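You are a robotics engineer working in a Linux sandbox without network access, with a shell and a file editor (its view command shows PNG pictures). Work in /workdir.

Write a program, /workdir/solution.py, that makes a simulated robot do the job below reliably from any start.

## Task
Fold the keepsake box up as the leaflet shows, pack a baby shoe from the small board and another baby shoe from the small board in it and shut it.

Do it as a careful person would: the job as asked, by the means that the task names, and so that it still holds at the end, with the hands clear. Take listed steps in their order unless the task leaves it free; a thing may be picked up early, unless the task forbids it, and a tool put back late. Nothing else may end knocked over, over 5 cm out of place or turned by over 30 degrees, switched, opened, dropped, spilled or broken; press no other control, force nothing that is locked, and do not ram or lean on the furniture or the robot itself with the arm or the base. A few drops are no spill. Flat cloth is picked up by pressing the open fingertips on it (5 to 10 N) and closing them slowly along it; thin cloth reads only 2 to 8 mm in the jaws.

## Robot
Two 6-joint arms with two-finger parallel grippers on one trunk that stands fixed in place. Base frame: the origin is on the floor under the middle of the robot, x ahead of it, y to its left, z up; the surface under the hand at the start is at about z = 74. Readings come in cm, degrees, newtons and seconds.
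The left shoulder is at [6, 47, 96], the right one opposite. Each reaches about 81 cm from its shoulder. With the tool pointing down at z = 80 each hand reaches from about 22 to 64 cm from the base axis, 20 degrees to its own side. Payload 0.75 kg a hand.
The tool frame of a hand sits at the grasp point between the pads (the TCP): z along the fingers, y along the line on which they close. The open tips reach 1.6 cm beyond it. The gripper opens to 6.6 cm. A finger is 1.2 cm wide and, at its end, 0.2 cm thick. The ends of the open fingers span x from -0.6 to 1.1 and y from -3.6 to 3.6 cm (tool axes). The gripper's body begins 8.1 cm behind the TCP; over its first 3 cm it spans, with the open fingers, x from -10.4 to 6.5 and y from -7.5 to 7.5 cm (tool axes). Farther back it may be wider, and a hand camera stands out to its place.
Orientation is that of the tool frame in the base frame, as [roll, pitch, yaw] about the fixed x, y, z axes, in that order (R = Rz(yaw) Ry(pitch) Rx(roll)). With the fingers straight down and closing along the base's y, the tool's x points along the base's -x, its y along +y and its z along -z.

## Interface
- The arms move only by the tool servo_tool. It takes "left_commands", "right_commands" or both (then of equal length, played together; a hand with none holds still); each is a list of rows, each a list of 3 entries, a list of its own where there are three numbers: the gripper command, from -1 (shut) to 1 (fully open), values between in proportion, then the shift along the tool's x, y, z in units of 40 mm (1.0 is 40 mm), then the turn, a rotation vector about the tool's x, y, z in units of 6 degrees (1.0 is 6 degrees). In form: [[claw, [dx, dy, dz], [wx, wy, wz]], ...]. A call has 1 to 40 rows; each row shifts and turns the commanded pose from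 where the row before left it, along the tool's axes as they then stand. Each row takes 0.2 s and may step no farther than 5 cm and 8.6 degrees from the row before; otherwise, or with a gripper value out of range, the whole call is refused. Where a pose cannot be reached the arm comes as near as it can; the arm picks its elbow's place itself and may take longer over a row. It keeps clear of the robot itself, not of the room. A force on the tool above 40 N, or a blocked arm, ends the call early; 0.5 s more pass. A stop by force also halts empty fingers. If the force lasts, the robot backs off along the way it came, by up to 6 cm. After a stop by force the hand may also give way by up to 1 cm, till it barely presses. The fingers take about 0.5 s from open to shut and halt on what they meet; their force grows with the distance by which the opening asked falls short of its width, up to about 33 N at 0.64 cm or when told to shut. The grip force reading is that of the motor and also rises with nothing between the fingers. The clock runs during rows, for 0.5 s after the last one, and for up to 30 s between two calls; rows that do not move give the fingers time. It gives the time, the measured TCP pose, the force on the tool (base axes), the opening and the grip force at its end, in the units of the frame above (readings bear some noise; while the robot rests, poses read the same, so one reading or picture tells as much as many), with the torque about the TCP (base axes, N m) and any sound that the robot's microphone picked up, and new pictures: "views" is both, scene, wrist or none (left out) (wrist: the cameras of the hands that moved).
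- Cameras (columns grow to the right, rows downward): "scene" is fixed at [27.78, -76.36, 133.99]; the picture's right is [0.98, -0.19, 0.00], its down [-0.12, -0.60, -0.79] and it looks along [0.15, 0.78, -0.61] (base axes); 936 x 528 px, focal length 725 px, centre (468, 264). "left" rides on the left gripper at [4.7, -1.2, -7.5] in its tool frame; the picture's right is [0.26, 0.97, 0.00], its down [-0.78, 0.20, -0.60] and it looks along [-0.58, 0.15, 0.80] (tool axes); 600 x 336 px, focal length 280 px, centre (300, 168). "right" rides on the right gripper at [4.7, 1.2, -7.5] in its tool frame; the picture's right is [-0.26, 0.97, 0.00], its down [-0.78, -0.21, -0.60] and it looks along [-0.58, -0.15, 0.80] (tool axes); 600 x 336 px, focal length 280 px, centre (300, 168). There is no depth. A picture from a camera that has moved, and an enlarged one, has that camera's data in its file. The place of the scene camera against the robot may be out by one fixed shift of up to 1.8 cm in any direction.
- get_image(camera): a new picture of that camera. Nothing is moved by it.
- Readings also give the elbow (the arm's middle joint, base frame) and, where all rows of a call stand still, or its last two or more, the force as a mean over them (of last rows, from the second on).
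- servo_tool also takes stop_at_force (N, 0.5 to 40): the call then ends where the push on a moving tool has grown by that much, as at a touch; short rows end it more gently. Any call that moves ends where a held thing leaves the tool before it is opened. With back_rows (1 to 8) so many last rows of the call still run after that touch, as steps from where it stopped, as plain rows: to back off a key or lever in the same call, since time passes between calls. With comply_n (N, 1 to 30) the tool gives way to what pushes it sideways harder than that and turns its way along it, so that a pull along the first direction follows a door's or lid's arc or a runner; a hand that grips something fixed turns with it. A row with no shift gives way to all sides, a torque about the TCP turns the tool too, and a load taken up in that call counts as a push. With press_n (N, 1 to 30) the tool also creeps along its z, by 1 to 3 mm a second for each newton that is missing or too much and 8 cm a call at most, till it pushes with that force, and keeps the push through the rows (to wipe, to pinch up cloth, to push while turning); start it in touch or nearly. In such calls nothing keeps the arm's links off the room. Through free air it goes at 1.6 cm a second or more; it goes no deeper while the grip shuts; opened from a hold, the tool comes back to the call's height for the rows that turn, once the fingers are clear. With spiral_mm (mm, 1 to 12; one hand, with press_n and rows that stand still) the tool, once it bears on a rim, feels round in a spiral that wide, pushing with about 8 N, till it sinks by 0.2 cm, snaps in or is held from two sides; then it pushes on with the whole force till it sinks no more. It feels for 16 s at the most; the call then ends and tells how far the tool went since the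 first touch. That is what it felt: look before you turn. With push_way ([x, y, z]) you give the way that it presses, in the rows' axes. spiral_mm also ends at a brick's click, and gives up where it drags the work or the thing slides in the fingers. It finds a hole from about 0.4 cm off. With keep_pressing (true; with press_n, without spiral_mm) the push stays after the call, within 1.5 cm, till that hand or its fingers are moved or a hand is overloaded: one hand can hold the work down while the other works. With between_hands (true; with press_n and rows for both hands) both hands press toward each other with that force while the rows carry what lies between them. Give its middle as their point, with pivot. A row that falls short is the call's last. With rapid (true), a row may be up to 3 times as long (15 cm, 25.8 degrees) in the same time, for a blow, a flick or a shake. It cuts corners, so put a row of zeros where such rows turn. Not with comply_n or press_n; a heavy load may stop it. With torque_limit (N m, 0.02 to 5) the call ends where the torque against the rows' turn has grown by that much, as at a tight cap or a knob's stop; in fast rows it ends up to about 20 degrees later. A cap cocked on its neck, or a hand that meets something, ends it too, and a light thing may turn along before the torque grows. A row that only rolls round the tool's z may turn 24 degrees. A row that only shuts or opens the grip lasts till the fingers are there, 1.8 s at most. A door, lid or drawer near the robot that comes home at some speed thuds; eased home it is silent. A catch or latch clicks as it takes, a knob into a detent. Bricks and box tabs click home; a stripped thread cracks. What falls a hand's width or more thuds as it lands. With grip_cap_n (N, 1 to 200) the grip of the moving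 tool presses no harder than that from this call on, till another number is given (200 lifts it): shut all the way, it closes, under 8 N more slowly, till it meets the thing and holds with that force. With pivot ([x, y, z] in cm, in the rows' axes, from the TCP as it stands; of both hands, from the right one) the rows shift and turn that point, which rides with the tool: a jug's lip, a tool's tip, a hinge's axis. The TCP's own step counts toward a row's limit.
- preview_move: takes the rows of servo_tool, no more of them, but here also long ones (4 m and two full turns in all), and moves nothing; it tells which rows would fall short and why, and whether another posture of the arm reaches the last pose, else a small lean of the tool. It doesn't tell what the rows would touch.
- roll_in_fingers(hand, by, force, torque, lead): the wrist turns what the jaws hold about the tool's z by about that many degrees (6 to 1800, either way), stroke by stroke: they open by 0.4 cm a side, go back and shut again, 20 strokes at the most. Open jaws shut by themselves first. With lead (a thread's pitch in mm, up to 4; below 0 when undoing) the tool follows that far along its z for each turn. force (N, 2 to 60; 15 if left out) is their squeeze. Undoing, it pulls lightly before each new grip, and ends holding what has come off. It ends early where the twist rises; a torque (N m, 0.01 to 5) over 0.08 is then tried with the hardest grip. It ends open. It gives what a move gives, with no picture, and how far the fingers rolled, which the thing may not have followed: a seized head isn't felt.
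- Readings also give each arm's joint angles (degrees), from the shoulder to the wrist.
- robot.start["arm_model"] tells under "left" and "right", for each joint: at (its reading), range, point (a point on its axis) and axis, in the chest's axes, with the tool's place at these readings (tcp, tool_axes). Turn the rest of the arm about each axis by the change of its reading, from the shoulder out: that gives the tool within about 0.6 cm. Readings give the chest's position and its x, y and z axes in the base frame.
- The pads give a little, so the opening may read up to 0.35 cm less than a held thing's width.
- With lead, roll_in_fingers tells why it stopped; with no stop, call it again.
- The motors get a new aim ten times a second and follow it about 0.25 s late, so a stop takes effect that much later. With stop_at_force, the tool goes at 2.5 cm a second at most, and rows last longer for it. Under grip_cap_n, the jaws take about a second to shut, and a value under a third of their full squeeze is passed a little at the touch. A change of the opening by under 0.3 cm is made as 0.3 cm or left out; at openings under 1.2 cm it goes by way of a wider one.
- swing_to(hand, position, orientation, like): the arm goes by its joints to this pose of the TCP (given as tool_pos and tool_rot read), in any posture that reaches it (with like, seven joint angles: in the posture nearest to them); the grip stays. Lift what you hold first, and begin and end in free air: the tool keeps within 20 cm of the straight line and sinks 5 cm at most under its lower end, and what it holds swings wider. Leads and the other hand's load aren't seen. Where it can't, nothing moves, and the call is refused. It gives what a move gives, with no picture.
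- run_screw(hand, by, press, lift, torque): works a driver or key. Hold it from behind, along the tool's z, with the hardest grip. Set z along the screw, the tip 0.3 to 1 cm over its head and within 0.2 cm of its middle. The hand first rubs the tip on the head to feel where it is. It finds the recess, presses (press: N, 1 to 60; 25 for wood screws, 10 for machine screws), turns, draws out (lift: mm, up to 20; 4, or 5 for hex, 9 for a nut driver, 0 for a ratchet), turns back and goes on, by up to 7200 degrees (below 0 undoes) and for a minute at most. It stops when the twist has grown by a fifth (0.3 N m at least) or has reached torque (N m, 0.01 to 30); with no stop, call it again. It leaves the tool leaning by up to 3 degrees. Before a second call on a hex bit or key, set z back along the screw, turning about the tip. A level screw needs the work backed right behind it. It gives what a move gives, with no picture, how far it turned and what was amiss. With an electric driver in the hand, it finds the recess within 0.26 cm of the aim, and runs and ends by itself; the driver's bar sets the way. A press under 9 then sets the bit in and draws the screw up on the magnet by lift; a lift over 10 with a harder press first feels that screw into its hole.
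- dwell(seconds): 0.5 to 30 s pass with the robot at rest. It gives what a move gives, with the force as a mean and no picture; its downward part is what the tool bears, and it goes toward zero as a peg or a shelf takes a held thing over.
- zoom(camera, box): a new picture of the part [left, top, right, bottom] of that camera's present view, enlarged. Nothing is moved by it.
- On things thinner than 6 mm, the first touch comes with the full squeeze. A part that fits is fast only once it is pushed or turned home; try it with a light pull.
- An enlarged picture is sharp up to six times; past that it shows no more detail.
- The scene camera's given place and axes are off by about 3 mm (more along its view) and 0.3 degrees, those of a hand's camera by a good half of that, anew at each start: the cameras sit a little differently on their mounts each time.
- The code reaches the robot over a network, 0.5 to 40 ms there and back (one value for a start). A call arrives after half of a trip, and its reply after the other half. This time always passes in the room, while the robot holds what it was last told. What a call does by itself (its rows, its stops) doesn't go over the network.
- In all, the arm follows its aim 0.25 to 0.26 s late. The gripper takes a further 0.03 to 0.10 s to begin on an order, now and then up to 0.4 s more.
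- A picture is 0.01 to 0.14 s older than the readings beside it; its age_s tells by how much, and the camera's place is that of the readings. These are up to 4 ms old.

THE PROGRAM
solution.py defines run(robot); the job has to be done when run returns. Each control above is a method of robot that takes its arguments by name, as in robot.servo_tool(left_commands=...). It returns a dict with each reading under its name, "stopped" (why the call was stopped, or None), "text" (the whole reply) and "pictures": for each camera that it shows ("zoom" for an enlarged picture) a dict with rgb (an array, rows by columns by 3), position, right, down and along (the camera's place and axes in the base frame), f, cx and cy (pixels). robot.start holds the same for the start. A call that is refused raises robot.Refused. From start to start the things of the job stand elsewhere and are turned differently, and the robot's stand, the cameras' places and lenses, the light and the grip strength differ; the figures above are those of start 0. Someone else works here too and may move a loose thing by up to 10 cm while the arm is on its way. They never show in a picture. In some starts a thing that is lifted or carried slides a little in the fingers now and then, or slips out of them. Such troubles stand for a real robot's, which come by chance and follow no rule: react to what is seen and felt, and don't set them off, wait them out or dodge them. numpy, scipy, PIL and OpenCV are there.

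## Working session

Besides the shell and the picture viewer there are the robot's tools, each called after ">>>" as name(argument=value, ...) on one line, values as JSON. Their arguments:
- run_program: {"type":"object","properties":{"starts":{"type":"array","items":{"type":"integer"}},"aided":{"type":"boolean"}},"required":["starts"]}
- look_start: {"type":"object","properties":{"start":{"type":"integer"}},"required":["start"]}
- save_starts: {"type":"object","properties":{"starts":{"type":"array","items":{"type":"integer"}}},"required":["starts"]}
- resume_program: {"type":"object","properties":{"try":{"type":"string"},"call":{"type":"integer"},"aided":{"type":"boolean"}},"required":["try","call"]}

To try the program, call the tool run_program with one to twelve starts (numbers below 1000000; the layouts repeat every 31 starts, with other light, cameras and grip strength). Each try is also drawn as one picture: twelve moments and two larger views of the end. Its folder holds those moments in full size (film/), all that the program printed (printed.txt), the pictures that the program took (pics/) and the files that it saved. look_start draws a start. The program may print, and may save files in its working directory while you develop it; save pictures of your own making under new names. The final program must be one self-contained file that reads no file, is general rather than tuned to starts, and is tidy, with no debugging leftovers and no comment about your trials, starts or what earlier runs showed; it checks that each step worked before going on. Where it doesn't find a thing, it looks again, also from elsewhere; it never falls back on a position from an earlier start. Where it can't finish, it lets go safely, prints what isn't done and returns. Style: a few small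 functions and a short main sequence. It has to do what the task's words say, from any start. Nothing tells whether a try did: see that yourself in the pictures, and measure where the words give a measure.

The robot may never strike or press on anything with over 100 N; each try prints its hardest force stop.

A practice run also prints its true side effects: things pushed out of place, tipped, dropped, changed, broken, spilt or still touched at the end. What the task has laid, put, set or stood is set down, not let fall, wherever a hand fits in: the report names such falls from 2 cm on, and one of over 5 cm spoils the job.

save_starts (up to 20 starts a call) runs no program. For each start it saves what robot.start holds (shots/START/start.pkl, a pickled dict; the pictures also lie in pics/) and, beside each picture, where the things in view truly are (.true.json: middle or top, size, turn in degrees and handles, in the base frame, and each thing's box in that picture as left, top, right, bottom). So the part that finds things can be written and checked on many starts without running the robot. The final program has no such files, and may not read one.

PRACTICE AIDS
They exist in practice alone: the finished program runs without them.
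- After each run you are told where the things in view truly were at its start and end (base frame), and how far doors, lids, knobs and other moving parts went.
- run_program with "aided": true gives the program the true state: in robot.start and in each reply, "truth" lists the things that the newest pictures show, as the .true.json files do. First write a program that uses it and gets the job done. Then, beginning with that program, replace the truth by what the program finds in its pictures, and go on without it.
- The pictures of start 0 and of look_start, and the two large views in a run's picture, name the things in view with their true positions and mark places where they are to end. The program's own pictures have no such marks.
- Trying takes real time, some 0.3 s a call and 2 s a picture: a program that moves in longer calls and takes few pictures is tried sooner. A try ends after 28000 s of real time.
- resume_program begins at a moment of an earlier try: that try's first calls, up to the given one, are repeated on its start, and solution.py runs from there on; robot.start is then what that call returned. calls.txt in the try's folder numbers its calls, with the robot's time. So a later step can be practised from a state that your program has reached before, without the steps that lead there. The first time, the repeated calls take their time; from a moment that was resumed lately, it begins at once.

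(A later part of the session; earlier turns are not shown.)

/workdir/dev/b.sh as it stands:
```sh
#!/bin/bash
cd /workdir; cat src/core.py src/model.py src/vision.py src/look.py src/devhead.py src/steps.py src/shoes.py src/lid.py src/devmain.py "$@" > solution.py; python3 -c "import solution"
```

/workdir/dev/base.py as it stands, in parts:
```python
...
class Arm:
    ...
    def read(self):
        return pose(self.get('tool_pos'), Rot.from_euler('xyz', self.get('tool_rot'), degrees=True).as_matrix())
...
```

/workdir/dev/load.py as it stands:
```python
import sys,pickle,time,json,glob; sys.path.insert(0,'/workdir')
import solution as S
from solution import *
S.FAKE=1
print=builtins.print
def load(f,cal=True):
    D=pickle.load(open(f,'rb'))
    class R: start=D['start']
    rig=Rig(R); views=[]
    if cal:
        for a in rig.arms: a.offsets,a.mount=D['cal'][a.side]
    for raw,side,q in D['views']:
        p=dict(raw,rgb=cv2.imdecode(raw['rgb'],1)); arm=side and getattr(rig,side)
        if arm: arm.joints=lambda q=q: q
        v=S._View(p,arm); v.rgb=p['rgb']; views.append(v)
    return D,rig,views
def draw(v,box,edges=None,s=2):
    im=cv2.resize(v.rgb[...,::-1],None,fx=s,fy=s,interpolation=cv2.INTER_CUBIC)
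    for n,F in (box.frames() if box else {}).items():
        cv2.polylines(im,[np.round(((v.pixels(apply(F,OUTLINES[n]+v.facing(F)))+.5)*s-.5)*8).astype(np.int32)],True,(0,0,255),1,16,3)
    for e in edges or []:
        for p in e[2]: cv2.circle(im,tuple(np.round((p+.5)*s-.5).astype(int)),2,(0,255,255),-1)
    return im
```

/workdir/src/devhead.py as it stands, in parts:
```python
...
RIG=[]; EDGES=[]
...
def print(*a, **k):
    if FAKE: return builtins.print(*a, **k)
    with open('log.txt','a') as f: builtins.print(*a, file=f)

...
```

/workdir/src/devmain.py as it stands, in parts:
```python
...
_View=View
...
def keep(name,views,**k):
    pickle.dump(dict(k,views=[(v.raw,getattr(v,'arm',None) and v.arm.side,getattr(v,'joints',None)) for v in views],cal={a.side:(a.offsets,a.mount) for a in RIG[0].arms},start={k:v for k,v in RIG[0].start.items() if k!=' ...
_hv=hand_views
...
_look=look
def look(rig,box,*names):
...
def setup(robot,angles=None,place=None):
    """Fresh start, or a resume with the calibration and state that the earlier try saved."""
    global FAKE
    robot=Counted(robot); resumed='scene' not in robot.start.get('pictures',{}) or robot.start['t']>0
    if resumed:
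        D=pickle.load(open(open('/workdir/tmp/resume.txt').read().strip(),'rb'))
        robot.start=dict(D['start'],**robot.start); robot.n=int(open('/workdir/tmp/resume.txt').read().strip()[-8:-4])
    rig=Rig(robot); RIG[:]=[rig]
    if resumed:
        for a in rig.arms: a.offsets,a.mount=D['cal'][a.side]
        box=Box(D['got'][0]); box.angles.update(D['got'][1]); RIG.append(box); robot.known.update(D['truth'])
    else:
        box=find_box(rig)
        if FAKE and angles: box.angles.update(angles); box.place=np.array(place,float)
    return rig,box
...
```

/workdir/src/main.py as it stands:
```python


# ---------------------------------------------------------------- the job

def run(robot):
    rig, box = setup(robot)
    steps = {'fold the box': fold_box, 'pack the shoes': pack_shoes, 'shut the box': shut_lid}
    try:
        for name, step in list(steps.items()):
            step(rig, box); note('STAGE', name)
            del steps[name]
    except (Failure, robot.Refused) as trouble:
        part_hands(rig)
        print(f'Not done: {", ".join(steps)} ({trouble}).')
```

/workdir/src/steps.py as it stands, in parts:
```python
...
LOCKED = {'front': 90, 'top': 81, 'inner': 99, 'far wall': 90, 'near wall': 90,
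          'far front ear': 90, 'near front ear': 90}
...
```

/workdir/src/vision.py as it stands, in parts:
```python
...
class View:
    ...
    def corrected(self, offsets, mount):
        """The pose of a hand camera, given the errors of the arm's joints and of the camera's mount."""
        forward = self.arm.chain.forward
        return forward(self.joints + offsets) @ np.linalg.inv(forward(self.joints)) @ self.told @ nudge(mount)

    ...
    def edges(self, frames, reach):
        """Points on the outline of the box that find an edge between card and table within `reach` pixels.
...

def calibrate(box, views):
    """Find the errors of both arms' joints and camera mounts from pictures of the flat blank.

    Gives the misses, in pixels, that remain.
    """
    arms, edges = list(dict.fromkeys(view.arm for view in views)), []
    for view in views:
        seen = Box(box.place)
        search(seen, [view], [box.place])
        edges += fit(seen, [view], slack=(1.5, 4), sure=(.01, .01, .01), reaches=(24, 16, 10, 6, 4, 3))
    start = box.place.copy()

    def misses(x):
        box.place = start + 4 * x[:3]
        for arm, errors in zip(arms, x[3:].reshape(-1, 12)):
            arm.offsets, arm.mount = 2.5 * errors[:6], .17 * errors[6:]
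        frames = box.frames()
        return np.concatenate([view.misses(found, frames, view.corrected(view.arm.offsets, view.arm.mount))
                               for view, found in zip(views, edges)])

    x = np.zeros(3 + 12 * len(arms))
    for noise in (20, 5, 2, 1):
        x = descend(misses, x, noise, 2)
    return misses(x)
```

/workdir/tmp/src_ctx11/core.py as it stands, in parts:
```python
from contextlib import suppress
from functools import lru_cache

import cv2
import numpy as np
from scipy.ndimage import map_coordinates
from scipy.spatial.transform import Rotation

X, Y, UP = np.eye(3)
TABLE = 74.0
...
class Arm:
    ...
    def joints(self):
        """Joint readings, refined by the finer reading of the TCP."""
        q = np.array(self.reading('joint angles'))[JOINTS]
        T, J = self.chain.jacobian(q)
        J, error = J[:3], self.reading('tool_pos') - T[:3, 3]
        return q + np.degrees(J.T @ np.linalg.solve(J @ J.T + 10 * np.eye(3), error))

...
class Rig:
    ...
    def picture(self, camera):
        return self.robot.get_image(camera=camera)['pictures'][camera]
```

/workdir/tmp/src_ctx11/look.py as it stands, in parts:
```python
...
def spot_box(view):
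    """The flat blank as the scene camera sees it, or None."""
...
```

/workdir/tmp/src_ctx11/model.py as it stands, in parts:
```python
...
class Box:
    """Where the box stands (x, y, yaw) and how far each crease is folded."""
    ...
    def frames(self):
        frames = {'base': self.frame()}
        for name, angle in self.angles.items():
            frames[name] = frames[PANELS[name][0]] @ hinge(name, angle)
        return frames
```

>>> save_starts(starts=[520,521,522,523,524,525,526,527,528,529,530,531,532,533,534,535,536,537,538,539])

```text
shots/520: start.pkl, pics/000_scene.true.json, pics/000_right.true.json, pics/000_left.true.json
shots/521: start.pkl, pics/000_scene.true.json, pics/000_right.true.json, pics/000_left.true.json
shots/522: start.pkl, pics/000_scene.true.json, pics/000_right.true.json, pics/000_left.true.json
shots/523: start.pkl, pics/000_scene.true.json, pics/000_right.true.json, pics/000_left.true.json
shots/524: start.pkl, pics/000_scene.true.json, pics/000_right.true.json, pics/000_left.true.json
shots/525: start.pkl, pics/000_scene.true.json, pics/000_right.true.json, pics/000_left.true.json
shots/526: start.pkl, pics/000_scene.true.json, pics/000_right.true.json, pics/000_left.true.json
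shots/527: start.pkl, pics/000_scene.true.json, pics/000_right.true.json, pics/000_left.true.json
shots/528: start.pkl, pics/000_scene.true.json, pics/000_right.true.json, pics/000_left.true.json
shots/529: start.pkl, pics/000_scene.true.json, pics/000_right.true.json, pics/000_left.true.json
shots/530: start.pkl, pics/000_scene.true.json, pics/000_right.true.json, pics/000_left.true.json
shots/531: start.pkl, pics/000_scene.true.json, pics/000_right.true.json, pics/000_left.true.json
shots/532: start.pkl, pics/000_scene.true.json, pics/000_right.true.json, pics/000_left.true.json
shots/533: start.pkl, pics/000_scene.true.json, pics/000_right.true.json, pics/000_left.true.json
shots/534: start.pkl, pics/000_scene.true.json, pics/000_right.true.json, pics/000_left.true.json
shots/535: start.pkl, pics/000_scene.true.json, pics/000_right.true.json, pics/000_left.true.json
shots/536: start.pkl, pics/000_scene.true.json, pics/000_right.true.json, pics/000_left.true.json
shots/537: start.pkl, pics/000_scene.true.json, pics/000_right.true.json, pics/000_left.true.json
shots/538: start.pkl, pics/000_scene.true.json, pics/000_right.true.json, pics/000_left.true.json
shots/539: start.pkl, pics/000_scene.true.json, pics/000_right.true.json, pics/000_left.true.json
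```

>>> save_starts(starts=[540,541,542,543,544,545,546,547,548,549,550,551,552,553,554,555,556,557,558,559])

```text
shots/540: start.pkl, pics/000_scene.true.json, pics/000_right.true.json, pics/000_left.true.json
shots/541: start.pkl, pics/000_scene.true.json, pics/000_right.true.json, pics/000_left.true.json
shots/542: start.pkl, pics/000_scene.true.json, pics/000_right.true.json, pics/000_left.true.json
shots/543: start.pkl, pics/000_scene.true.json, pics/000_right.true.json, pics/000_left.true.json
shots/544: start.pkl, pics/000_scene.true.json, pics/000_right.true.json, pics/000_left.true.json
shots/545: start.pkl, pics/000_scene.true.json, pics/000_right.true.json, pics/000_left.true.json
shots/546: start.pkl, pics/000_scene.true.json, pics/000_right.true.json, pics/000_left.true.json
shots/547: start.pkl, pics/000_scene.true.json, pics/000_right.true.json, pics/000_left.true.json
shots/548: start.pkl, pics/000_scene.true.json, pics/000_right.true.json, pics/000_left.true.json
shots/549: start.pkl, pics/000_scene.true.json, pics/000_right.true.json, pics/000_left.true.json
shots/550: start.pkl, pics/000_scene.true.json, pics/000_right.true.json, pics/000_left.true.json
shots/551: start.pkl, pics/000_scene.true.json, pics/000_right.true.json, pics/000_left.true.json
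shots/552: start.pkl, pics/000_scene.true.json, pics/000_right.true.json, pics/000_left.true.json
shots/553: start.pkl, pics/000_scene.true.json, pics/000_right.true.json, pics/000_left.true.json
shots/554: start.pkl, pics/000_scene.true.json, pics/000_right.true.json, pics/000_left.true.json
shots/555: start.pkl, pics/000_scene.true.json, pics/000_right.true.json, pics/000_left.true.json
shots/556: start.pkl, pics/000_scene.true.json, pics/000_right.true.json, pics/000_left.true.json
shots/557: start.pkl, pics/000_scene.true.json, pics/000_right.true.json, pics/000_left.true.json
shots/558: start.pkl, pics/000_scene.true.json, pics/000_right.true.json, pics/000_left.true.json
shots/559: start.pkl, pics/000_scene.true.json, pics/000_right.true.json, pics/000_left.true.json
```

>>> save_starts(starts=[560,561,562,563,564,565,566,567,568,569,570,571,572,573,574,575,576,577,578,579])

```text
shots/560: start.pkl, pics/000_scene.true.json, pics/000_right.true.json, pics/000_left.true.json
shots/561: start.pkl, pics/000_scene.true.json, pics/000_right.true.json, pics/000_left.true.json
shots/562: start.pkl, pics/000_scene.true.json, pics/000_right.true.json, pics/000_left.true.json
shots/563: start.pkl, pics/000_scene.true.json, pics/000_right.true.json, pics/000_left.true.json
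shots/564: start.pkl, pics/000_scene.true.json, pics/000_right.true.json, pics/000_left.true.json
shots/565: start.pkl, pics/000_scene.true.json, pics/000_right.true.json, pics/000_left.true.json
shots/566: start.pkl, pics/000_scene.true.json, pics/000_right.true.json, pics/000_left.true.json
shots/567: start.pkl, pics/000_scene.true.json, pics/000_right.true.json, pics/000_left.true.json
shots/568: start.pkl, pics/000_scene.true.json, pics/000_right.true.json, pics/000_left.true.json
shots/569: start.pkl, pics/000_scene.true.json, pics/000_right.true.json, pics/000_left.true.json
shots/570: start.pkl, pics/000_scene.true.json, pics/000_right.true.json, pics/000_left.true.json
shots/571: start.pkl, pics/000_scene.true.json, pics/000_right.true.json, pics/000_left.true.json
shots/572: start.pkl, pics/000_scene.true.json, pics/000_right.true.json, pics/000_left.true.json
shots/573: start.pkl, pics/000_scene.true.json, pics/000_right.true.json, pics/000_left.true.json
shots/574: start.pkl, pics/000_scene.true.json, pics/000_right.true.json, pics/000_left.true.json
shots/575: start.pkl, pics/000_scene.true.json, pics/000_right.true.json, pics/000_left.true.json
shots/576: start.pkl, pics/000_scene.true.json, pics/000_right.true.json, pics/000_left.true.json
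shots/577: start.pkl, pics/000_scene.true.json, pics/000_right.true.json, pics/000_left.true.json
shots/578: start.pkl, pics/000_scene.true.json, pics/000_right.true.json, pics/000_left.true.json
shots/579: start.pkl, pics/000_scene.true.json, pics/000_right.true.json, pics/000_left.true.json
```

```bash
cd /workdir; python3 - <<'E'
import cv2, numpy as np, glob
S=list(range(500,540))
W,H=200,112
rows=[]
for i in range(0,len(S),4):
    rows.append(np.hstack([cv2.resize(cv2.imread(f'shots/{s}/pics/000_{c}.png'),(W,H),interpolation=cv2.INTER_AREA) for s in S[i:i+4] for c in ('left','right')]))
cv2.imwrite('tmp/a.png',np.vstack(rows))
E
cat shots/500/pics/000_left.true.json | head -c 1500; du -sh runs; df -h . | tail -1
```

```text
{"time_s": 0.0, "things": [{"name": "keepsake box", "centre": [44.6, -1.7, 74.1], "size": [16.3, 16.3, 0.3], "yaw": 179.0, "tilt": 0, "foot_top_z": [74.0, 74.3], "box": [0, 0, 101, 77]}, {"name": "baby shoe", "centre": [49.6, 30.5, 76.2], "size": [4.4, 10.7, 3.6], "yaw": 64.0, "tilt": 0, "foot_top_z": [74.4, 78.0], "box": [258, 57, 314, 127]}, {"name": "keepsake box inside", "top": [44.6, -1.9, 74.3], "size": [13.6, 12.6], "yaw": 179.0}, {"name": "baby shoe", "centre": [36.8, 36.2, 76.2], "size": [4.4, 10.7, 3.6], "yaw": 69.0, "tilt": 0, "foot_top_z": [74.4, 78.0], "box": [319, 0, 370, 46]}, {"name": "keepsake box right back ear", "centre": [33.5, -12.3, 74.1], "handles": [[33.9, -14.6, 74.1]], "moves": "turns", "axis": [-1.0, 0.01, 0.0], "pivot": [33.5, -9.4, 74.1], "now": 0.0, "shut_open": [90.0, 0.0]}, {"name": "keepsake box right side", "centre": [33.6, -1.5, 74.1], "moves": "turns", "axis": [0.01, 1.0, 0.0], "pivot": [36.4, -1.6, 74.1], "now": -0.0, "shut_open": [90.0, 0.0]}, {"name": "small board", "centre": [43.2, 33.3, 74.2], "size": [7.0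, 28.0, 0.4], "yaw": 66.0, "tilt": 0, "foot_top_z": [74.0, 74.4], "box": [238, 0, 381, 132]}, {"name": "keepsake box inner wall", "centre": [44.8, 15.4, 74.1], "handles": [[44.8, 17.3, 74.1]], "moves": "turns", "axis": [1.0, -0.01, 0.0], "pivot": [44.8, 12.7, 74.1], "now": -0.0, "shut_open": [90.0, 0.0], "box": [144, 0, 195, 81]}, {"name": "keepsake box wall top", "centre": [44.8, 12.3, 74.1], "moves": "turns", "axis": [1.0, -0.01, 0.3.9G	runs
/dev/vda        252G  5.8G   76G   8% /
```

View /workdir/tmp/a.png

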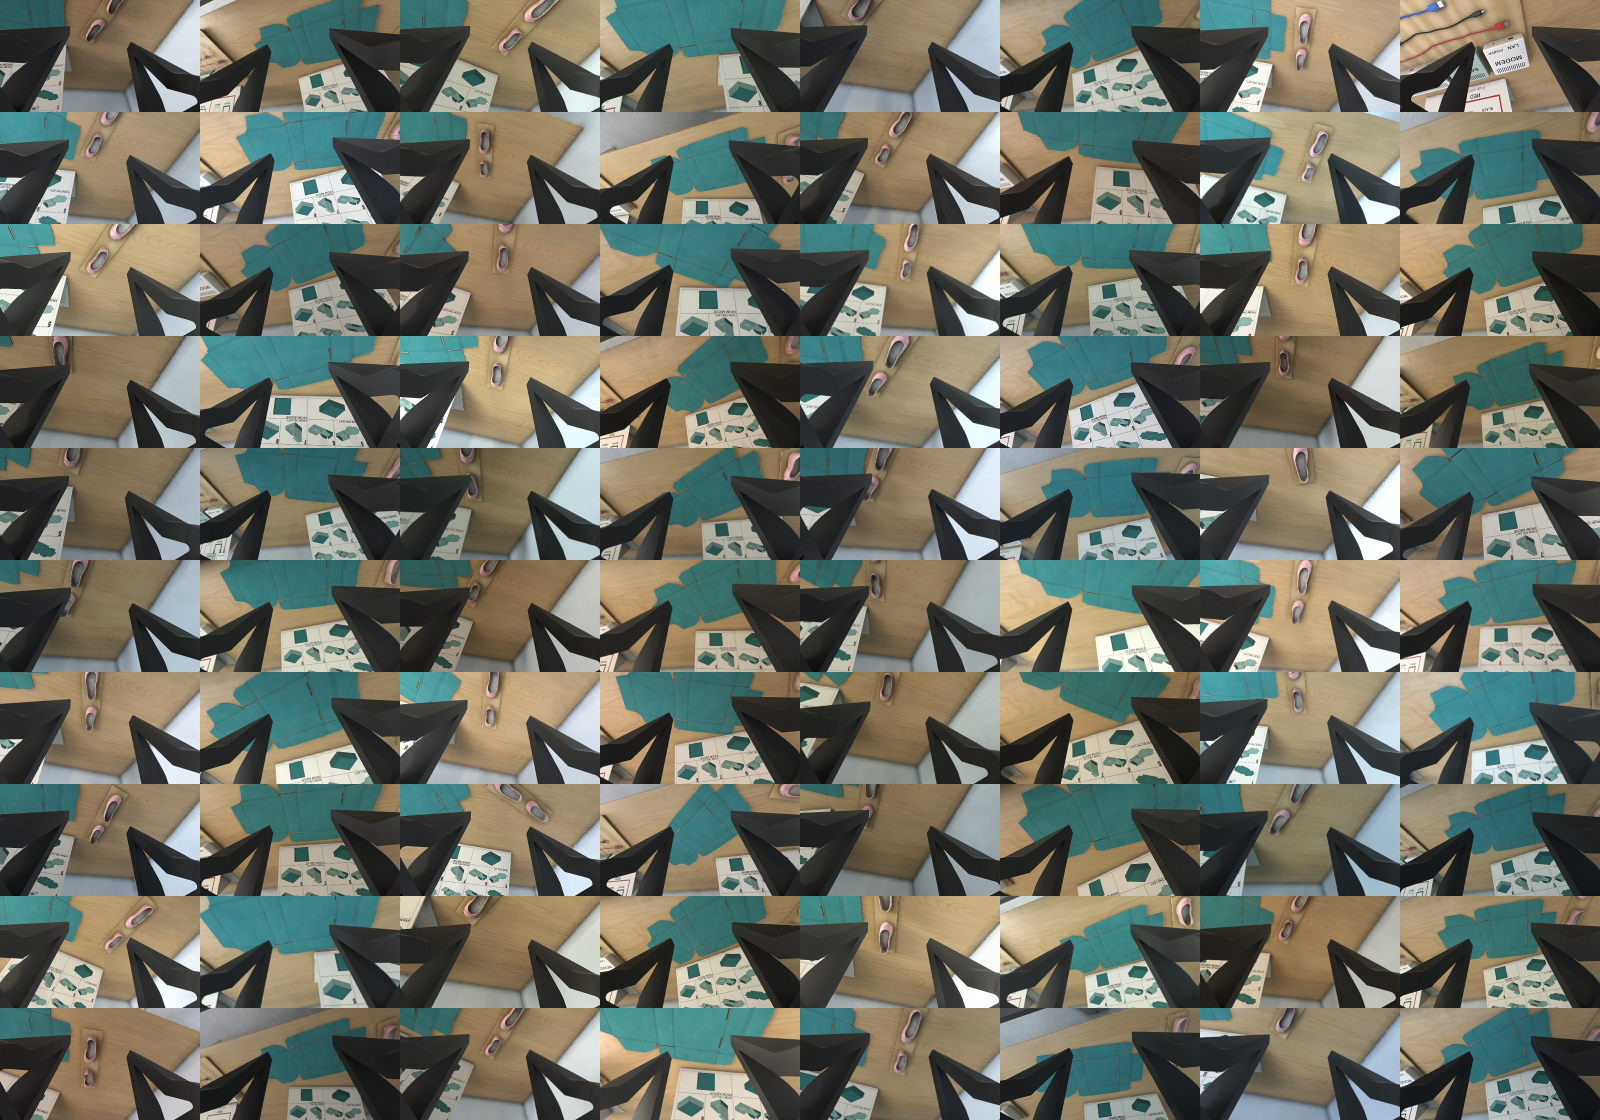

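```bash
cd /workdir; cat > tmp/tint.py <<'E'
import cv2, numpy as np, glob, os, sys
def ring(rgb):
    rgb=cv2.GaussianBlur(rgb.astype(np.float32),(0,0),.7); t=rgb.sum(2)+30
    card=((rgb[...,1]-rgb[...,0])/t>.09).astype(np.uint8)
    n,lab,st,_=cv2.connectedComponentsWithStats(card)
    if n<2: return np.zeros((0,3)),np.zeros((0,3))
    big=lab==1+st[1:,4].argmax()
    d=cv2.distanceTransform((~big).astype(np.uint8),cv2.DIST_L2,3)
    return rgb[(d>6)&(d<14)&(t>200)],rgb[big]
def chroma(p): return np.median(p/p[:,1:2],0)[[0,2]], np.median(p.sum(1))
if __name__=='__main__':
    rows=[]
    for d in sorted(glob.glob('runs/07[478]*')+glob.glob('runs/080*')):
        for cam in ('left','right'):
            fs=sorted(glob.glob(f'{d}/pics/*_{cam}.png'))[1:6]
            R=[ring(cv2.imread(f)[...,::-1]) for f in fs]
            each=np.array([chroma(r[0])[0] for r in R])
            (w,wt),(c,ct)=chroma(np.vstack([r[0] for r in R])),chroma(np.vstack([r[1] for r in R]))
            rows.append([*w,wt,*c,ct,*each.std(0)])
            if 'start105' in d or '-v' in sys.argv: print(d,cam,np.round(rows[-1],3))
    rows=np.array(rows); np.set_printoptions(precision=3,suppress=True,linewidth=150)
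    print(np.percentile(rows,[0,5,25,50,75,95,100],axis=0)); print(np.corrcoef(rows[:,[0,1,3,4]].T))
E
python3 tmp/tint.py
```

```text
runs/080_start105 left [9.95000e-01 8.41000e-01 4.37612e+02 4.11000e-01 1.13200e+00 3.39090e+02
 8.00000e-03 2.80000e-02]
runs/080_start105 right [1.08000e+00 8.13000e-01 3.96988e+02 4.42000e-01 1.09900e+00 3.04353e+02
 9.00000e-03 3.80000e-02]
[[  0.995   0.676 342.685   0.411   0.927 260.503   0.002   0.005]
 [  1.075   0.71  368.364   0.446   0.964 267.388   0.005   0.009]
 [  1.114   0.742 403.898   0.467   1.002 300.923   0.008   0.018]
 [  1.137   0.756 426.671   0.476   1.024 318.522   0.01    0.025]
 [  1.166   0.785 444.635   0.488   1.051 333.28    0.014   0.03 ]
 [  1.194   0.817 481.85    0.502   1.086 363.175   0.024   0.042]
 [  1.218   0.841 506.749   0.517   1.132 387.529   0.056   0.07 ]]
[[ 1.    -0.735  0.953 -0.714]
 [-0.735  1.    -0.66   0.944]
 [ 0.953 -0.66   1.    -0.712]
 [-0.714  0.944 -0.712  1.   ]]
```

```bash
cd /workdir; sed -n 1,30p src/vision.py; sed -n 1,58p src/look.py; grep -n "offsets, self.mount" -B6 -A4 src/core.py; cat dev/final.py; grep -n "def let_go" -A10 src/steps.py
```

```text
# ---------------------------------------------------------------- seeing

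class View:
    """One picture, sorted by colour, with the pose of its camera."""

    def __init__(self, picture, arm=None):
        self.focal, self.centre = picture['f'], np.array([picture['cx'], picture['cy']]) - .5
        axes = np.column_stack([picture['right'], picture['down'], picture['along']])
        self.camera = self.told = pose(picture['position'], Rotation.from_matrix(axes).as_matrix())
        if arm:
            self.arm, self.joints = arm, arm.joints()
            self.camera = self.corrected(arm.offsets, arm.mount)
        red, green, blue = cv2.split(cv2.GaussianBlur(picture['rgb'].astype(np.float32), (0, 0), .7))
        total = red + green + blue + 30
        self.green, yellow = (green - red) / total, (green - blue) / total
        self.card = self.green > .09
        self.wood = (yellow - self.green > .065) & (yellow > .04) | (total > 690) & (self.green < .02)
        self.pink = (self.green + .6 * yellow < -.035) & (self.green > -.16) & (yellow < .045) & (total > 150)
        votes = self.card - self.wood.astype(np.float32)
        self.votes = cv2.resize(votes, None, fx=.5, fy=.5, interpolation=cv2.INTER_AREA)

    def corrected(self, offsets, mount):
        """The pose of a hand camera, given the errors of the arm's joints and of the camera's mount."""
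        forward = self.arm.chain.forward
        return forward(self.joints + offsets) @ np.linalg.inv(forward(self.joints)) @ self.told @ nudge(mount)

    def pixels(self, points, camera=None):
        camera = self.camera if camera is None else camera
        local = (points - camera[:3, 3]) @ camera[:3, :3]
        return self.focal * local[..., :2] / np.maximum(local[..., 2:], 1) + self.centre
# ---------------------------------------------------------------- finding the box

# Poses from which the hands look at the flat blank to calibrate the arms: x, y of the left and of the right
# hand, height over the table, the side of the left camera in degrees from x, and the lean away from it.
SURVEY = [(36, 16, -26, 21, 90, 0), (44, 11, -20, 11, 60, -15), (28, 10, -19, 12, 150, -5),
          (35, 10, -19, 22, 195, 12), (39, 9, -19, 14, 245, -5)]


def hand_views(rig):
    """Pictures from the hands that are not at work."""
    rig.wait(.5)
    return [View(rig.picture(arm.side), arm) for arm in rig.arms if arm.free and not arm.load.any()]


def spot_box(view):
    """The flat blank as the scene camera sees it, or None."""
    rows, columns = np.nonzero(view.card)
    points = view.on_level(np.column_stack([columns, rows]), TABLE)
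    points = points[(np.abs(points[:, 0] - 40) < 25) & (np.abs(points[:, 1] + 5) < 45)]
    if len(points) < 1500:
        return None
    box, middle = Box([0, 0, 0]), np.median(points, 0)
    search(box, [view], [[*(middle + rot(yaw * UP) @ (5 * Y))[:2], yaw] for yaw in range(-60, 61, 30)])
    return box


def survey(rig):
    """Look at the flat blank from all round with both hands."""
    views = []
    for x, *across, height, azimuth, lean in SURVEY:
        for arm, y in zip(rig.arms, across):
            side = rot(arm.sign * azimuth * UP) @ X
            arm.swing(tool([x, y, TABLE + height], leaning(-side, lean, side)), OPEN)
        rig.go()
        views += hand_views(rig)
    return views


def find_box(rig):
    """Find the flat blank, and calibrate the arms on it."""
    view = View(rig.start['pictures']['scene'])
    for _ in range(4):
        box, views = spot_box(view), survey(rig)
        box = box or spot_box(views[0]) or spot_box(views[1])
        if box:
            misses = calibrate(box, views)
            for arm in rig.arms:
                arm.reset()
            note('calibrated', len(misses), np.mean(np.abs(misses) < 2), box.place, *[arm.offsets for arm in rig.arms])
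            if len(misses) > 400 and np.mean(np.abs(misses) < 2) > .8:
                return box
        view = View(rig.picture('scene'))
    raise Failure('the flat box was not found')


def park(arm, box, aside=0):
    """Queue a move to the arm's own side, from where its camera overlooks the box."""
    x, y, _ = box.place
128-    """Queues the rows of one arm, with allowance for its joint offsets, friction and give."""
129-
130-    def __init__(self, rig, side):
131-        self.rig, self.side = rig, side
132-        self.sign = 1 if side == 'left' else -1
133-        self.chain = Chain(rig.start, side)
134:        self.offsets, self.mount = np.zeros((2, 6))
135-        self.width = self.reading('grip_width')
136-        self.free = True
137-        self.reset()
138-
# builds the final solution.py: the sources without the development aids
import re,ast
src=''.join(open(f'/workdir/src/{n}.py').read() for n in 'core model vision look'.split())+'\n\n'+''.join(open(f'/workdir/src/{n}.py').read() for n in 'steps shoes lid main'.split())
out=[]
for l in src.split('\n'):
    if re.match(r"\s*(log\(|note\(|keep\(|ACT =|EDGES\[|if VERB|if FAKE)",l): continue
    l=re.sub(r"; (log\(|note\(|ACT =).*$",'',l)
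    l=l.replace(' or FAKE','').replace(' * (not FAKE)','')
    out.append(l)
s='\n'.join(out)
s=s.replace("        except Failure as trouble:\n","        except Failure:\n")
s=s.replace("    rig, box = setup(robot)\n","    rig = Rig(robot)\n").replace("    try:\n        for name, step in","    try:\n        box = find_box(rig)\n        for name, step in")
s=re.sub(r"\n{4,}","\n\n\n",s).rstrip()+'\n'
s=open('/workdir/src/doc.py').read()+s
open('/workdir/solution.py','w').write(s)
t=ast.parse(s)
for i,l in enumerate(s.split('\n'),1):
    if len(l)>120 or re.search(r"FAKE|VERB|truth|RIG|log\(|note\(|keep\(|\); |pickle|open\(",l): print(i,len(l),l)
import builtins
defined={n.id for n in ast.walk(t) if isinstance(n,ast.Name) and isinstance(n.ctx,ast.Store)}|{n.name for n in ast.walk(t) if isinstance(n,(ast.FunctionDef,ast.ClassDef,ast.ExceptHandler))}|{n.arg for n in ast.walk(t) if isinstance(n,ast.arg)}|{(n.asname or n.name) for n in ast.walk(t) if isinstance(n,ast.alias)}
used={n.id for n in ast.walk(t) if isinstance(n,ast.Name) and isinstance(n.ctx,ast.Load)}|{n.attr for n in ast.walk(t) if isinstance(n,ast.Attribute)}
print('undefined',{n.id for n in ast.walk(t) if isinstance(n,ast.Name)}-defined-set(dir(builtins)),'unused',defined-used, len(s.split('\n')),'lines')
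28:def let_go(rig):
29-    """Drop the moves that are queued, and open the jaws of the hands that are at work."""
30-    for arm in rig.arms:
31-        arm.reset()
32-    for arm in rig.arms:
33-        if not arm.free:
34-            with suppress(Failure):
35-                arm.stay(width=max(arm.width, 3), rows=3).go()
36-
37-
38-def part_hands(rig):
```

```bash
cd /workdir; cp -r src tmp/src_ctx13; python3 - <<'E'
import re
def sub(f,a,b):
    s=open(f).read(); assert s.count(a)==1,(f,a); open(f,'w').write(s.replace(a,b))
sub('src/vision.py','''class View:
''','''CARD_COLOUR = np.array([.476, 1, 1.024])     # red, green and blue of the card in neutral light


class View:
''')
sub('src/vision.py','''        if arm:
            self.arm, self.joints = arm, arm.joints()
            self.camera = self.corrected(arm.offsets, arm.mount)
        red, green, blue = cv2.split(cv2.GaussianBlur(picture['rgb'].astype(np.float32), (0, 0), .7))
''','''        self.rgb = cv2.GaussianBlur(picture['rgb'].astype(np.float32), (0, 0), .7)
        self.sort(arm.gains if arm else 1)
        if arm:
            self.arm, self.joints = arm, arm.joints()
            self.camera = self.corrected(arm.offsets, arm.mount)

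    def sort(self, gains):
        """Tell the card, the table and the shoes apart."""
        red, green, blue = cv2.split(self.rgb * np.float32(gains))
''')
sub('src/vision.py','''(total > 690) & (self.green < .02)''','''(total > 690) & (self.green < .02)''')
sub('src/vision.py','''def calibrate(box, views):''','''def balance(arm, views):
    """Take the colour cast out of a hand's camera, by the card in its pictures."""
    card = np.vstack([view.rgb[view.card] for view in views])
    if len(card) > 20000:
        arm.gains = CARD_COLOUR / np.median(card / card[:, 1:2], 0)
    for view in views:
        view.sort(arm.gains)


def calibrate(box, views):''')
sub('src/look.py','''        box = box or spot_box(views[0])''','''        for arm in rig.arms:
            balance(arm, [view for view in views if view.arm is arm])
        box = box or spot_box(views[0])''')
sub('src/core.py','''        self.offsets, self.mount = np.zeros((2, 6))
''','''        self.offsets, self.mount = np.zeros((2, 6))
        self.gains = np.ones(3)     # of the camera's red, green and blue
''')
sub('src/devmain.py',"cal={a.side:(a.offsets,a.mount) for a in RIG[0].arms},","cal={a.side:(a.offsets,a.mount) for a in RIG[0].arms},gains={a.side:a.gains for a in RIG[0].arms},")
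sub('src/devmain.py',"a.offsets,a.mount=D['cal'][a.side]\n","a.offsets,a.mount=D['cal'][a.side]; a.gains=D['gains'][a.side]\n")
sub('dev/load.py','''def load(f,cal=True):''','''from functools import lru_cache
@lru_cache(99)
def run_gains(d,cam):
    class A: gains=np.ones(3)
    pic=dict(f=1,cx=0,cy=0,right=X,down=Y,along=UP,position=X)
    S.balance(A,[S._View(dict(pic,rgb=cv2.imread(f)[...,::-1])) for f in sorted(glob.glob(f'{d}/pics/*_{cam}.png'))[1:6]])
    return A.gains
def load(f,cal=True,wb=True):''')
sub('dev/load.py','''    for raw,side,q in D['views']:''','''    if wb:
        for a in rig.arms: a.gains=D['gains'][a.side] if 'gains' in D else run_gains(os.path.dirname(f),a.side)
    for raw,side,q in D['views']:''')
sub('dev/load.py',"v.rgb=p['rgb']; ","v.pic=p['rgb']; ")
sub('dev/load.py',"v.rgb[...,::-1]","v.pic[...,::-1]")
E
dev/b.sh src/main.py
cat > tmp/ev.py <<'E'
import sys; sys.path.insert(0,'/workdir/dev')
from load import *
from multiprocessing import Pool
cv2.setNumThreads(1)
def one(f):
    out=[]
    for wb in (0,1):
        D,rig,views=load(f,wb=wb); box=Box(D['pred'][0]); box.angles.update(D['pred'][1])
        if D['pred'][1]['inner']==99: box.locked.update(LOCKED)
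        S.hand_views=lambda rig: views
        try: S._look(rig,box,*D['names'])
        except Failure: pass
        t=D['truth']
        out.append(([sum(len(e[1]) for e in E) for E in S.EDGES[1]],box.place,{n:(box.angles[n],t.get(n)) for n in D['names']}))
    return f,out
if __name__=='__main__':
    fs=[]
    for d in sorted(glob.glob('runs/07[478]*'))+['runs/081_start105']:
        L=sorted(glob.glob(d+'/look*.pkl')); k=int(d.split('start')[1]); fs+=L[k%4::4]
    print(len(fs),flush=True)
    with Pool(2) as p: R=p.map(one,fs,4)
    pickle.dump(R,open('tmp/ev.pkl','wb'))
E
time OMP_NUM_THREADS=1 python3 tmp/ev.py
```

```text
687
real	2m26.612s
user	4m45.971s
sys	0m1.876s
```

```bash
cd /workdir; cat > tmp/ev2.py <<'E'
import pickle,numpy as np,collections
np.set_printoptions(precision=2,suppress=True,linewidth=160)
R=pickle.load(open('tmp/ev.pkl','rb'))
by=collections.defaultdict(list); err=collections.defaultdict(list)
for f,(a,b) in R:
    if len(a[0])==2: by[f.split('/')[1]].append(a[0]+b[0])
    if np.abs(a[1]-b[1]).max()>.5: print('place',f,a[0],b[0],a[1]-b[1])
    for n in a[2]:
        if a[2][n][1] is not None:
            err[n].append((a[2][n][0]-a[2][n][1],b[2][n][0]-b[2][n][1]))
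            if abs(a[2][n][0]-b[2][n][0])>3: print(f,n,np.array([a[2][n][0],b[2][n][0],a[2][n][1]]))
print(' '.join(f"{k[9:]}:{np.mean(v,0).astype(int)}" for k,v in by.items()))
for n,e in err.items(): print(n,len(e),np.mean(e,0),np.std(e,0),np.abs(e).max(0))
print(np.percentile([[sum(a[0]),sum(b[0])] for f,(a,b) in R],[0,1,2,5,10,50],axis=0).T)
print([(f,a[0],b[0]) for f,(a,b) in R if sum(b[0])<100])
E
python3 tmp/ev2.py
```

```text
place runs/074_start14/look0712.pkl [187] [209] [ 0.03 -0.06  0.5 ]
runs/074_start15/look0705.pkl back [ 89.26 106.21  87.8 ]
runs/074_start15/look0705.pkl lid [ 88.64 109.59  94.  ]
runs/074_start6/look0387.pkl top [75.85 64.07 77.1 ]
runs/074_start6/look0387.pkl inner [ 14.17  34.57 101.9 ]
runs/074_start7/look0618.pkl near back ear [94.  86.  90.2]
place runs/077_start1/look0552.pkl [26, 151] [26, 173] [-0.15  0.    0.53]
runs/077_start1/look0709.pkl back [32.6  23.94 59.2 ]
runs/077_start1/look0709.pkl lid [18.6  28.05 27.9 ]
place runs/077_start1/look0743.pkl [77, 60] [168, 152] [ 0.07 -1.43 -0.31]
runs/077_start1/look0743.pkl back [55.4  49.42 44.5 ]
runs/077_start1/look0761.pkl back [73.99 78.24 29.5 ]
runs/077_start1/look0761.pkl lid [13.62  7.93 31.9 ]
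runs/077_start18/look0388.pkl inner [36.87 32.54 98.9 ]
runs/077_start9/look0211.pkl near back ear [84.  92.  91.4]
runs/078_start24/look0277.pkl far back ear [94.  86.  90.5]
runs/078_start24/look0379.pkl inner [76.  72.  97.5]
runs/078_start26/look0393.pkl top [69.8  65.61 79.7 ]
runs/078_start27/look0566.pkl near wing [101.29  96.15  93.4 ]
runs/078_start27/look0834.pkl lid [ 88.19 121.21  94.1 ]
place runs/078_start28/look0841.pkl [248] [140] [-0.05  0.13 -0.68]
0:[183 168 167 169] 10:[166 148 165 148] 11:[107 105 115 103] 12:[164 154 182 154] 14:[150 176 163 184] 15:[119 168 122 179] 16:[182 157 170 158] 4:[180 205 185 206] 5:[111 163 159 164] 6:[198 189 183 184] 7:[163 172 158 172] 8:[132 194 144 197] 1:[117 141 154 168] 11:[100 148 105 149] 13:[132 188 126 186] 17:[148 202 133 201] 18:[170 195 180 196] 19:[134 136 130 136] 2:[138 153 150 160] 20:[145 218 183 216] 21:[139 155 122 146] 23:[187 177 157 179] 3:[ 94 207 122 208] 9:[ 90 101  91 101] 1:[101 172 136 199] 2:[141 172 154 183] 22:[186 158 186 157] 24:[160 223 174 220] 25:[164 186 158 184] 26:[140 198 168 195] 27:[141 184 128 176] 28:[192 184 167 184] 29:[147 162 150 187] 30:[170 199 171 199] 4:[149 209 154 210] 9:[ 96 118  98 117] 105:[ 16 214 152 216]
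near wall 15 [0.32 0.34] [0.32 0.32] [0.87 0.82]
near back ear 18 [-2.14 -2.26] [3.32 2.98] [7.4 7. ]
far front ear 12 [2.53 2.53] [1.38 1.32] [4.1 3.8]
front 21 [-1.29 -1.03] [1.78 1.76] [4.46 4.04]
top 21 [-1.32 -2.37] [ 9.32 10.26] [35.6 37.6]
flap 9 [-0.55 -0.58] [0.7  0.63] [1.68 1.87]
lid 25 [-4.95 -2.6 ] [ 7.58 10.62] [31.2 29.2]
near wing 11 [5.44 5.07] [3.16 3.06] [8.79 9.19]
back 20 [3.33 3.58] [11.94 14.11] [44.49 48.74]
far wall 8 [0.04 0.05] [0.24 0.2 ] [0.45 0.48]
far wing 12 [0.75 0.9 ] [0.5  0.42] [1.8 1.8]
near front ear 11 [2.97 2.97] [0.84 0.84] [5.1 5.1]
far back ear 18 [0.97 0.75] [3.15 3.44] [5.9 5.9]
inner 11 [-34.17 -33.1 ] [34.7  32.17] [87.73 74.3 ]
[[  6.    91.44 110.72 136.3  159.6  275.  ]
 [ 13.   100.   118.16 144.6  173.6  279.  ]]
[('runs/074_start11/look0412.pkl', [30, 19], [30, 22]), ('runs/074_start11/look0431.pkl', [49, 16], [49, 16]), ('runs/077_start11/look0266.pkl', [99], [99]), ('runs/077_start9/look0252.pkl', [0, 13], [0, 13]), ('runs/078_start9/look0590.pkl', [83], [84]), ('runs/078_start9/look0727.pkl', [92], [92])]
```

```bash
cd /workdir; cat > tmp/m.py <<'E'
import sys; sys.path.insert(0,'/workdir/dev')
from load import *
rows=[]
for f in sys.argv[1:]:
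    D,rig,views=load(f); box=Box(D['got'][0]); box.angles.update(D['got'][1]); r=[]
    for v in views:
        m=np.zeros_like(v.pic); m[v.card]=(200,200,0); m[v.wood]=(50,150,200); m[v.pink]=(200,0,255)
        r+=[draw(v,box,list(v.edges(box.frames(),3)),s=2/3),cv2.resize(m,None,fx=2/3,fy=2/3)]
    while len(r)<4: r.append(r[0]*0)
    rows.append(np.hstack(r))
cv2.imwrite('tmp/a.png',np.vstack(rows))
E
python3 tmp/m.py runs/074_start11/look0412.pkl runs/074_start11/look0431.pkl runs/077_start9/look0252.pkl runs/078_start9/look0590.pkl runs/078_start9/look0024.pkl; grep -n "^#412\|^#431" runs/074_start11/log.txt | cut -c1-200; grep -B3 -A3 "^#252" runs/077_start9/log.txt | cut -c1-200
```

```text
120:#412 look approach [30, 21] [33.2  6.5 -0.7] moved [ 0.  -0.3  0.4] err [0.2 0.  0.3]
121:#412 TROUBLE the box is not to be seen
130:#431 look stand_back [50, 19] [33.2  6.8 -1. ] moved [0.1 0.2 0. ] err [0.2 0.3 0. ] far wing:0>2(0)
SOUND 245 heard: thud
#247 look action [13] [ 17.1 -11.9  -0.8] moved [-16.    4.4  -0.9] err [-15.2 -10.4  25.2] !near back ear:84(91)
#247 TROUBLE the box is not to be seen
#252 look stand_back [0, 13] [ 16.8 -11.3  -0.2] moved [-0.3  0.6  0.7] err [-15.5  -9.8  25.8] far front ear:-23>-22(-22) !near back ear:84(91)
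#252 TROUBLE in stand_back the box is not to be seen
#261 look stand_back [0, 12] [ 16.9 -12.   -0.1] moved [-0.1  5.5  0.1] err [-15.4 -10.5  25.9] far front ear:-22>-22(-22) !near back ear:84(91)
#261 TROUBLE in stand_back the box is not to be seen
#270 look stand_back [5, 14] [19.3 -6.4 -6.9] moved [ 0.8  9.6 -2.9] err [-13.   -4.9  19.1] far front ear:-22>-14(-22) !near back ear:84(91)
```

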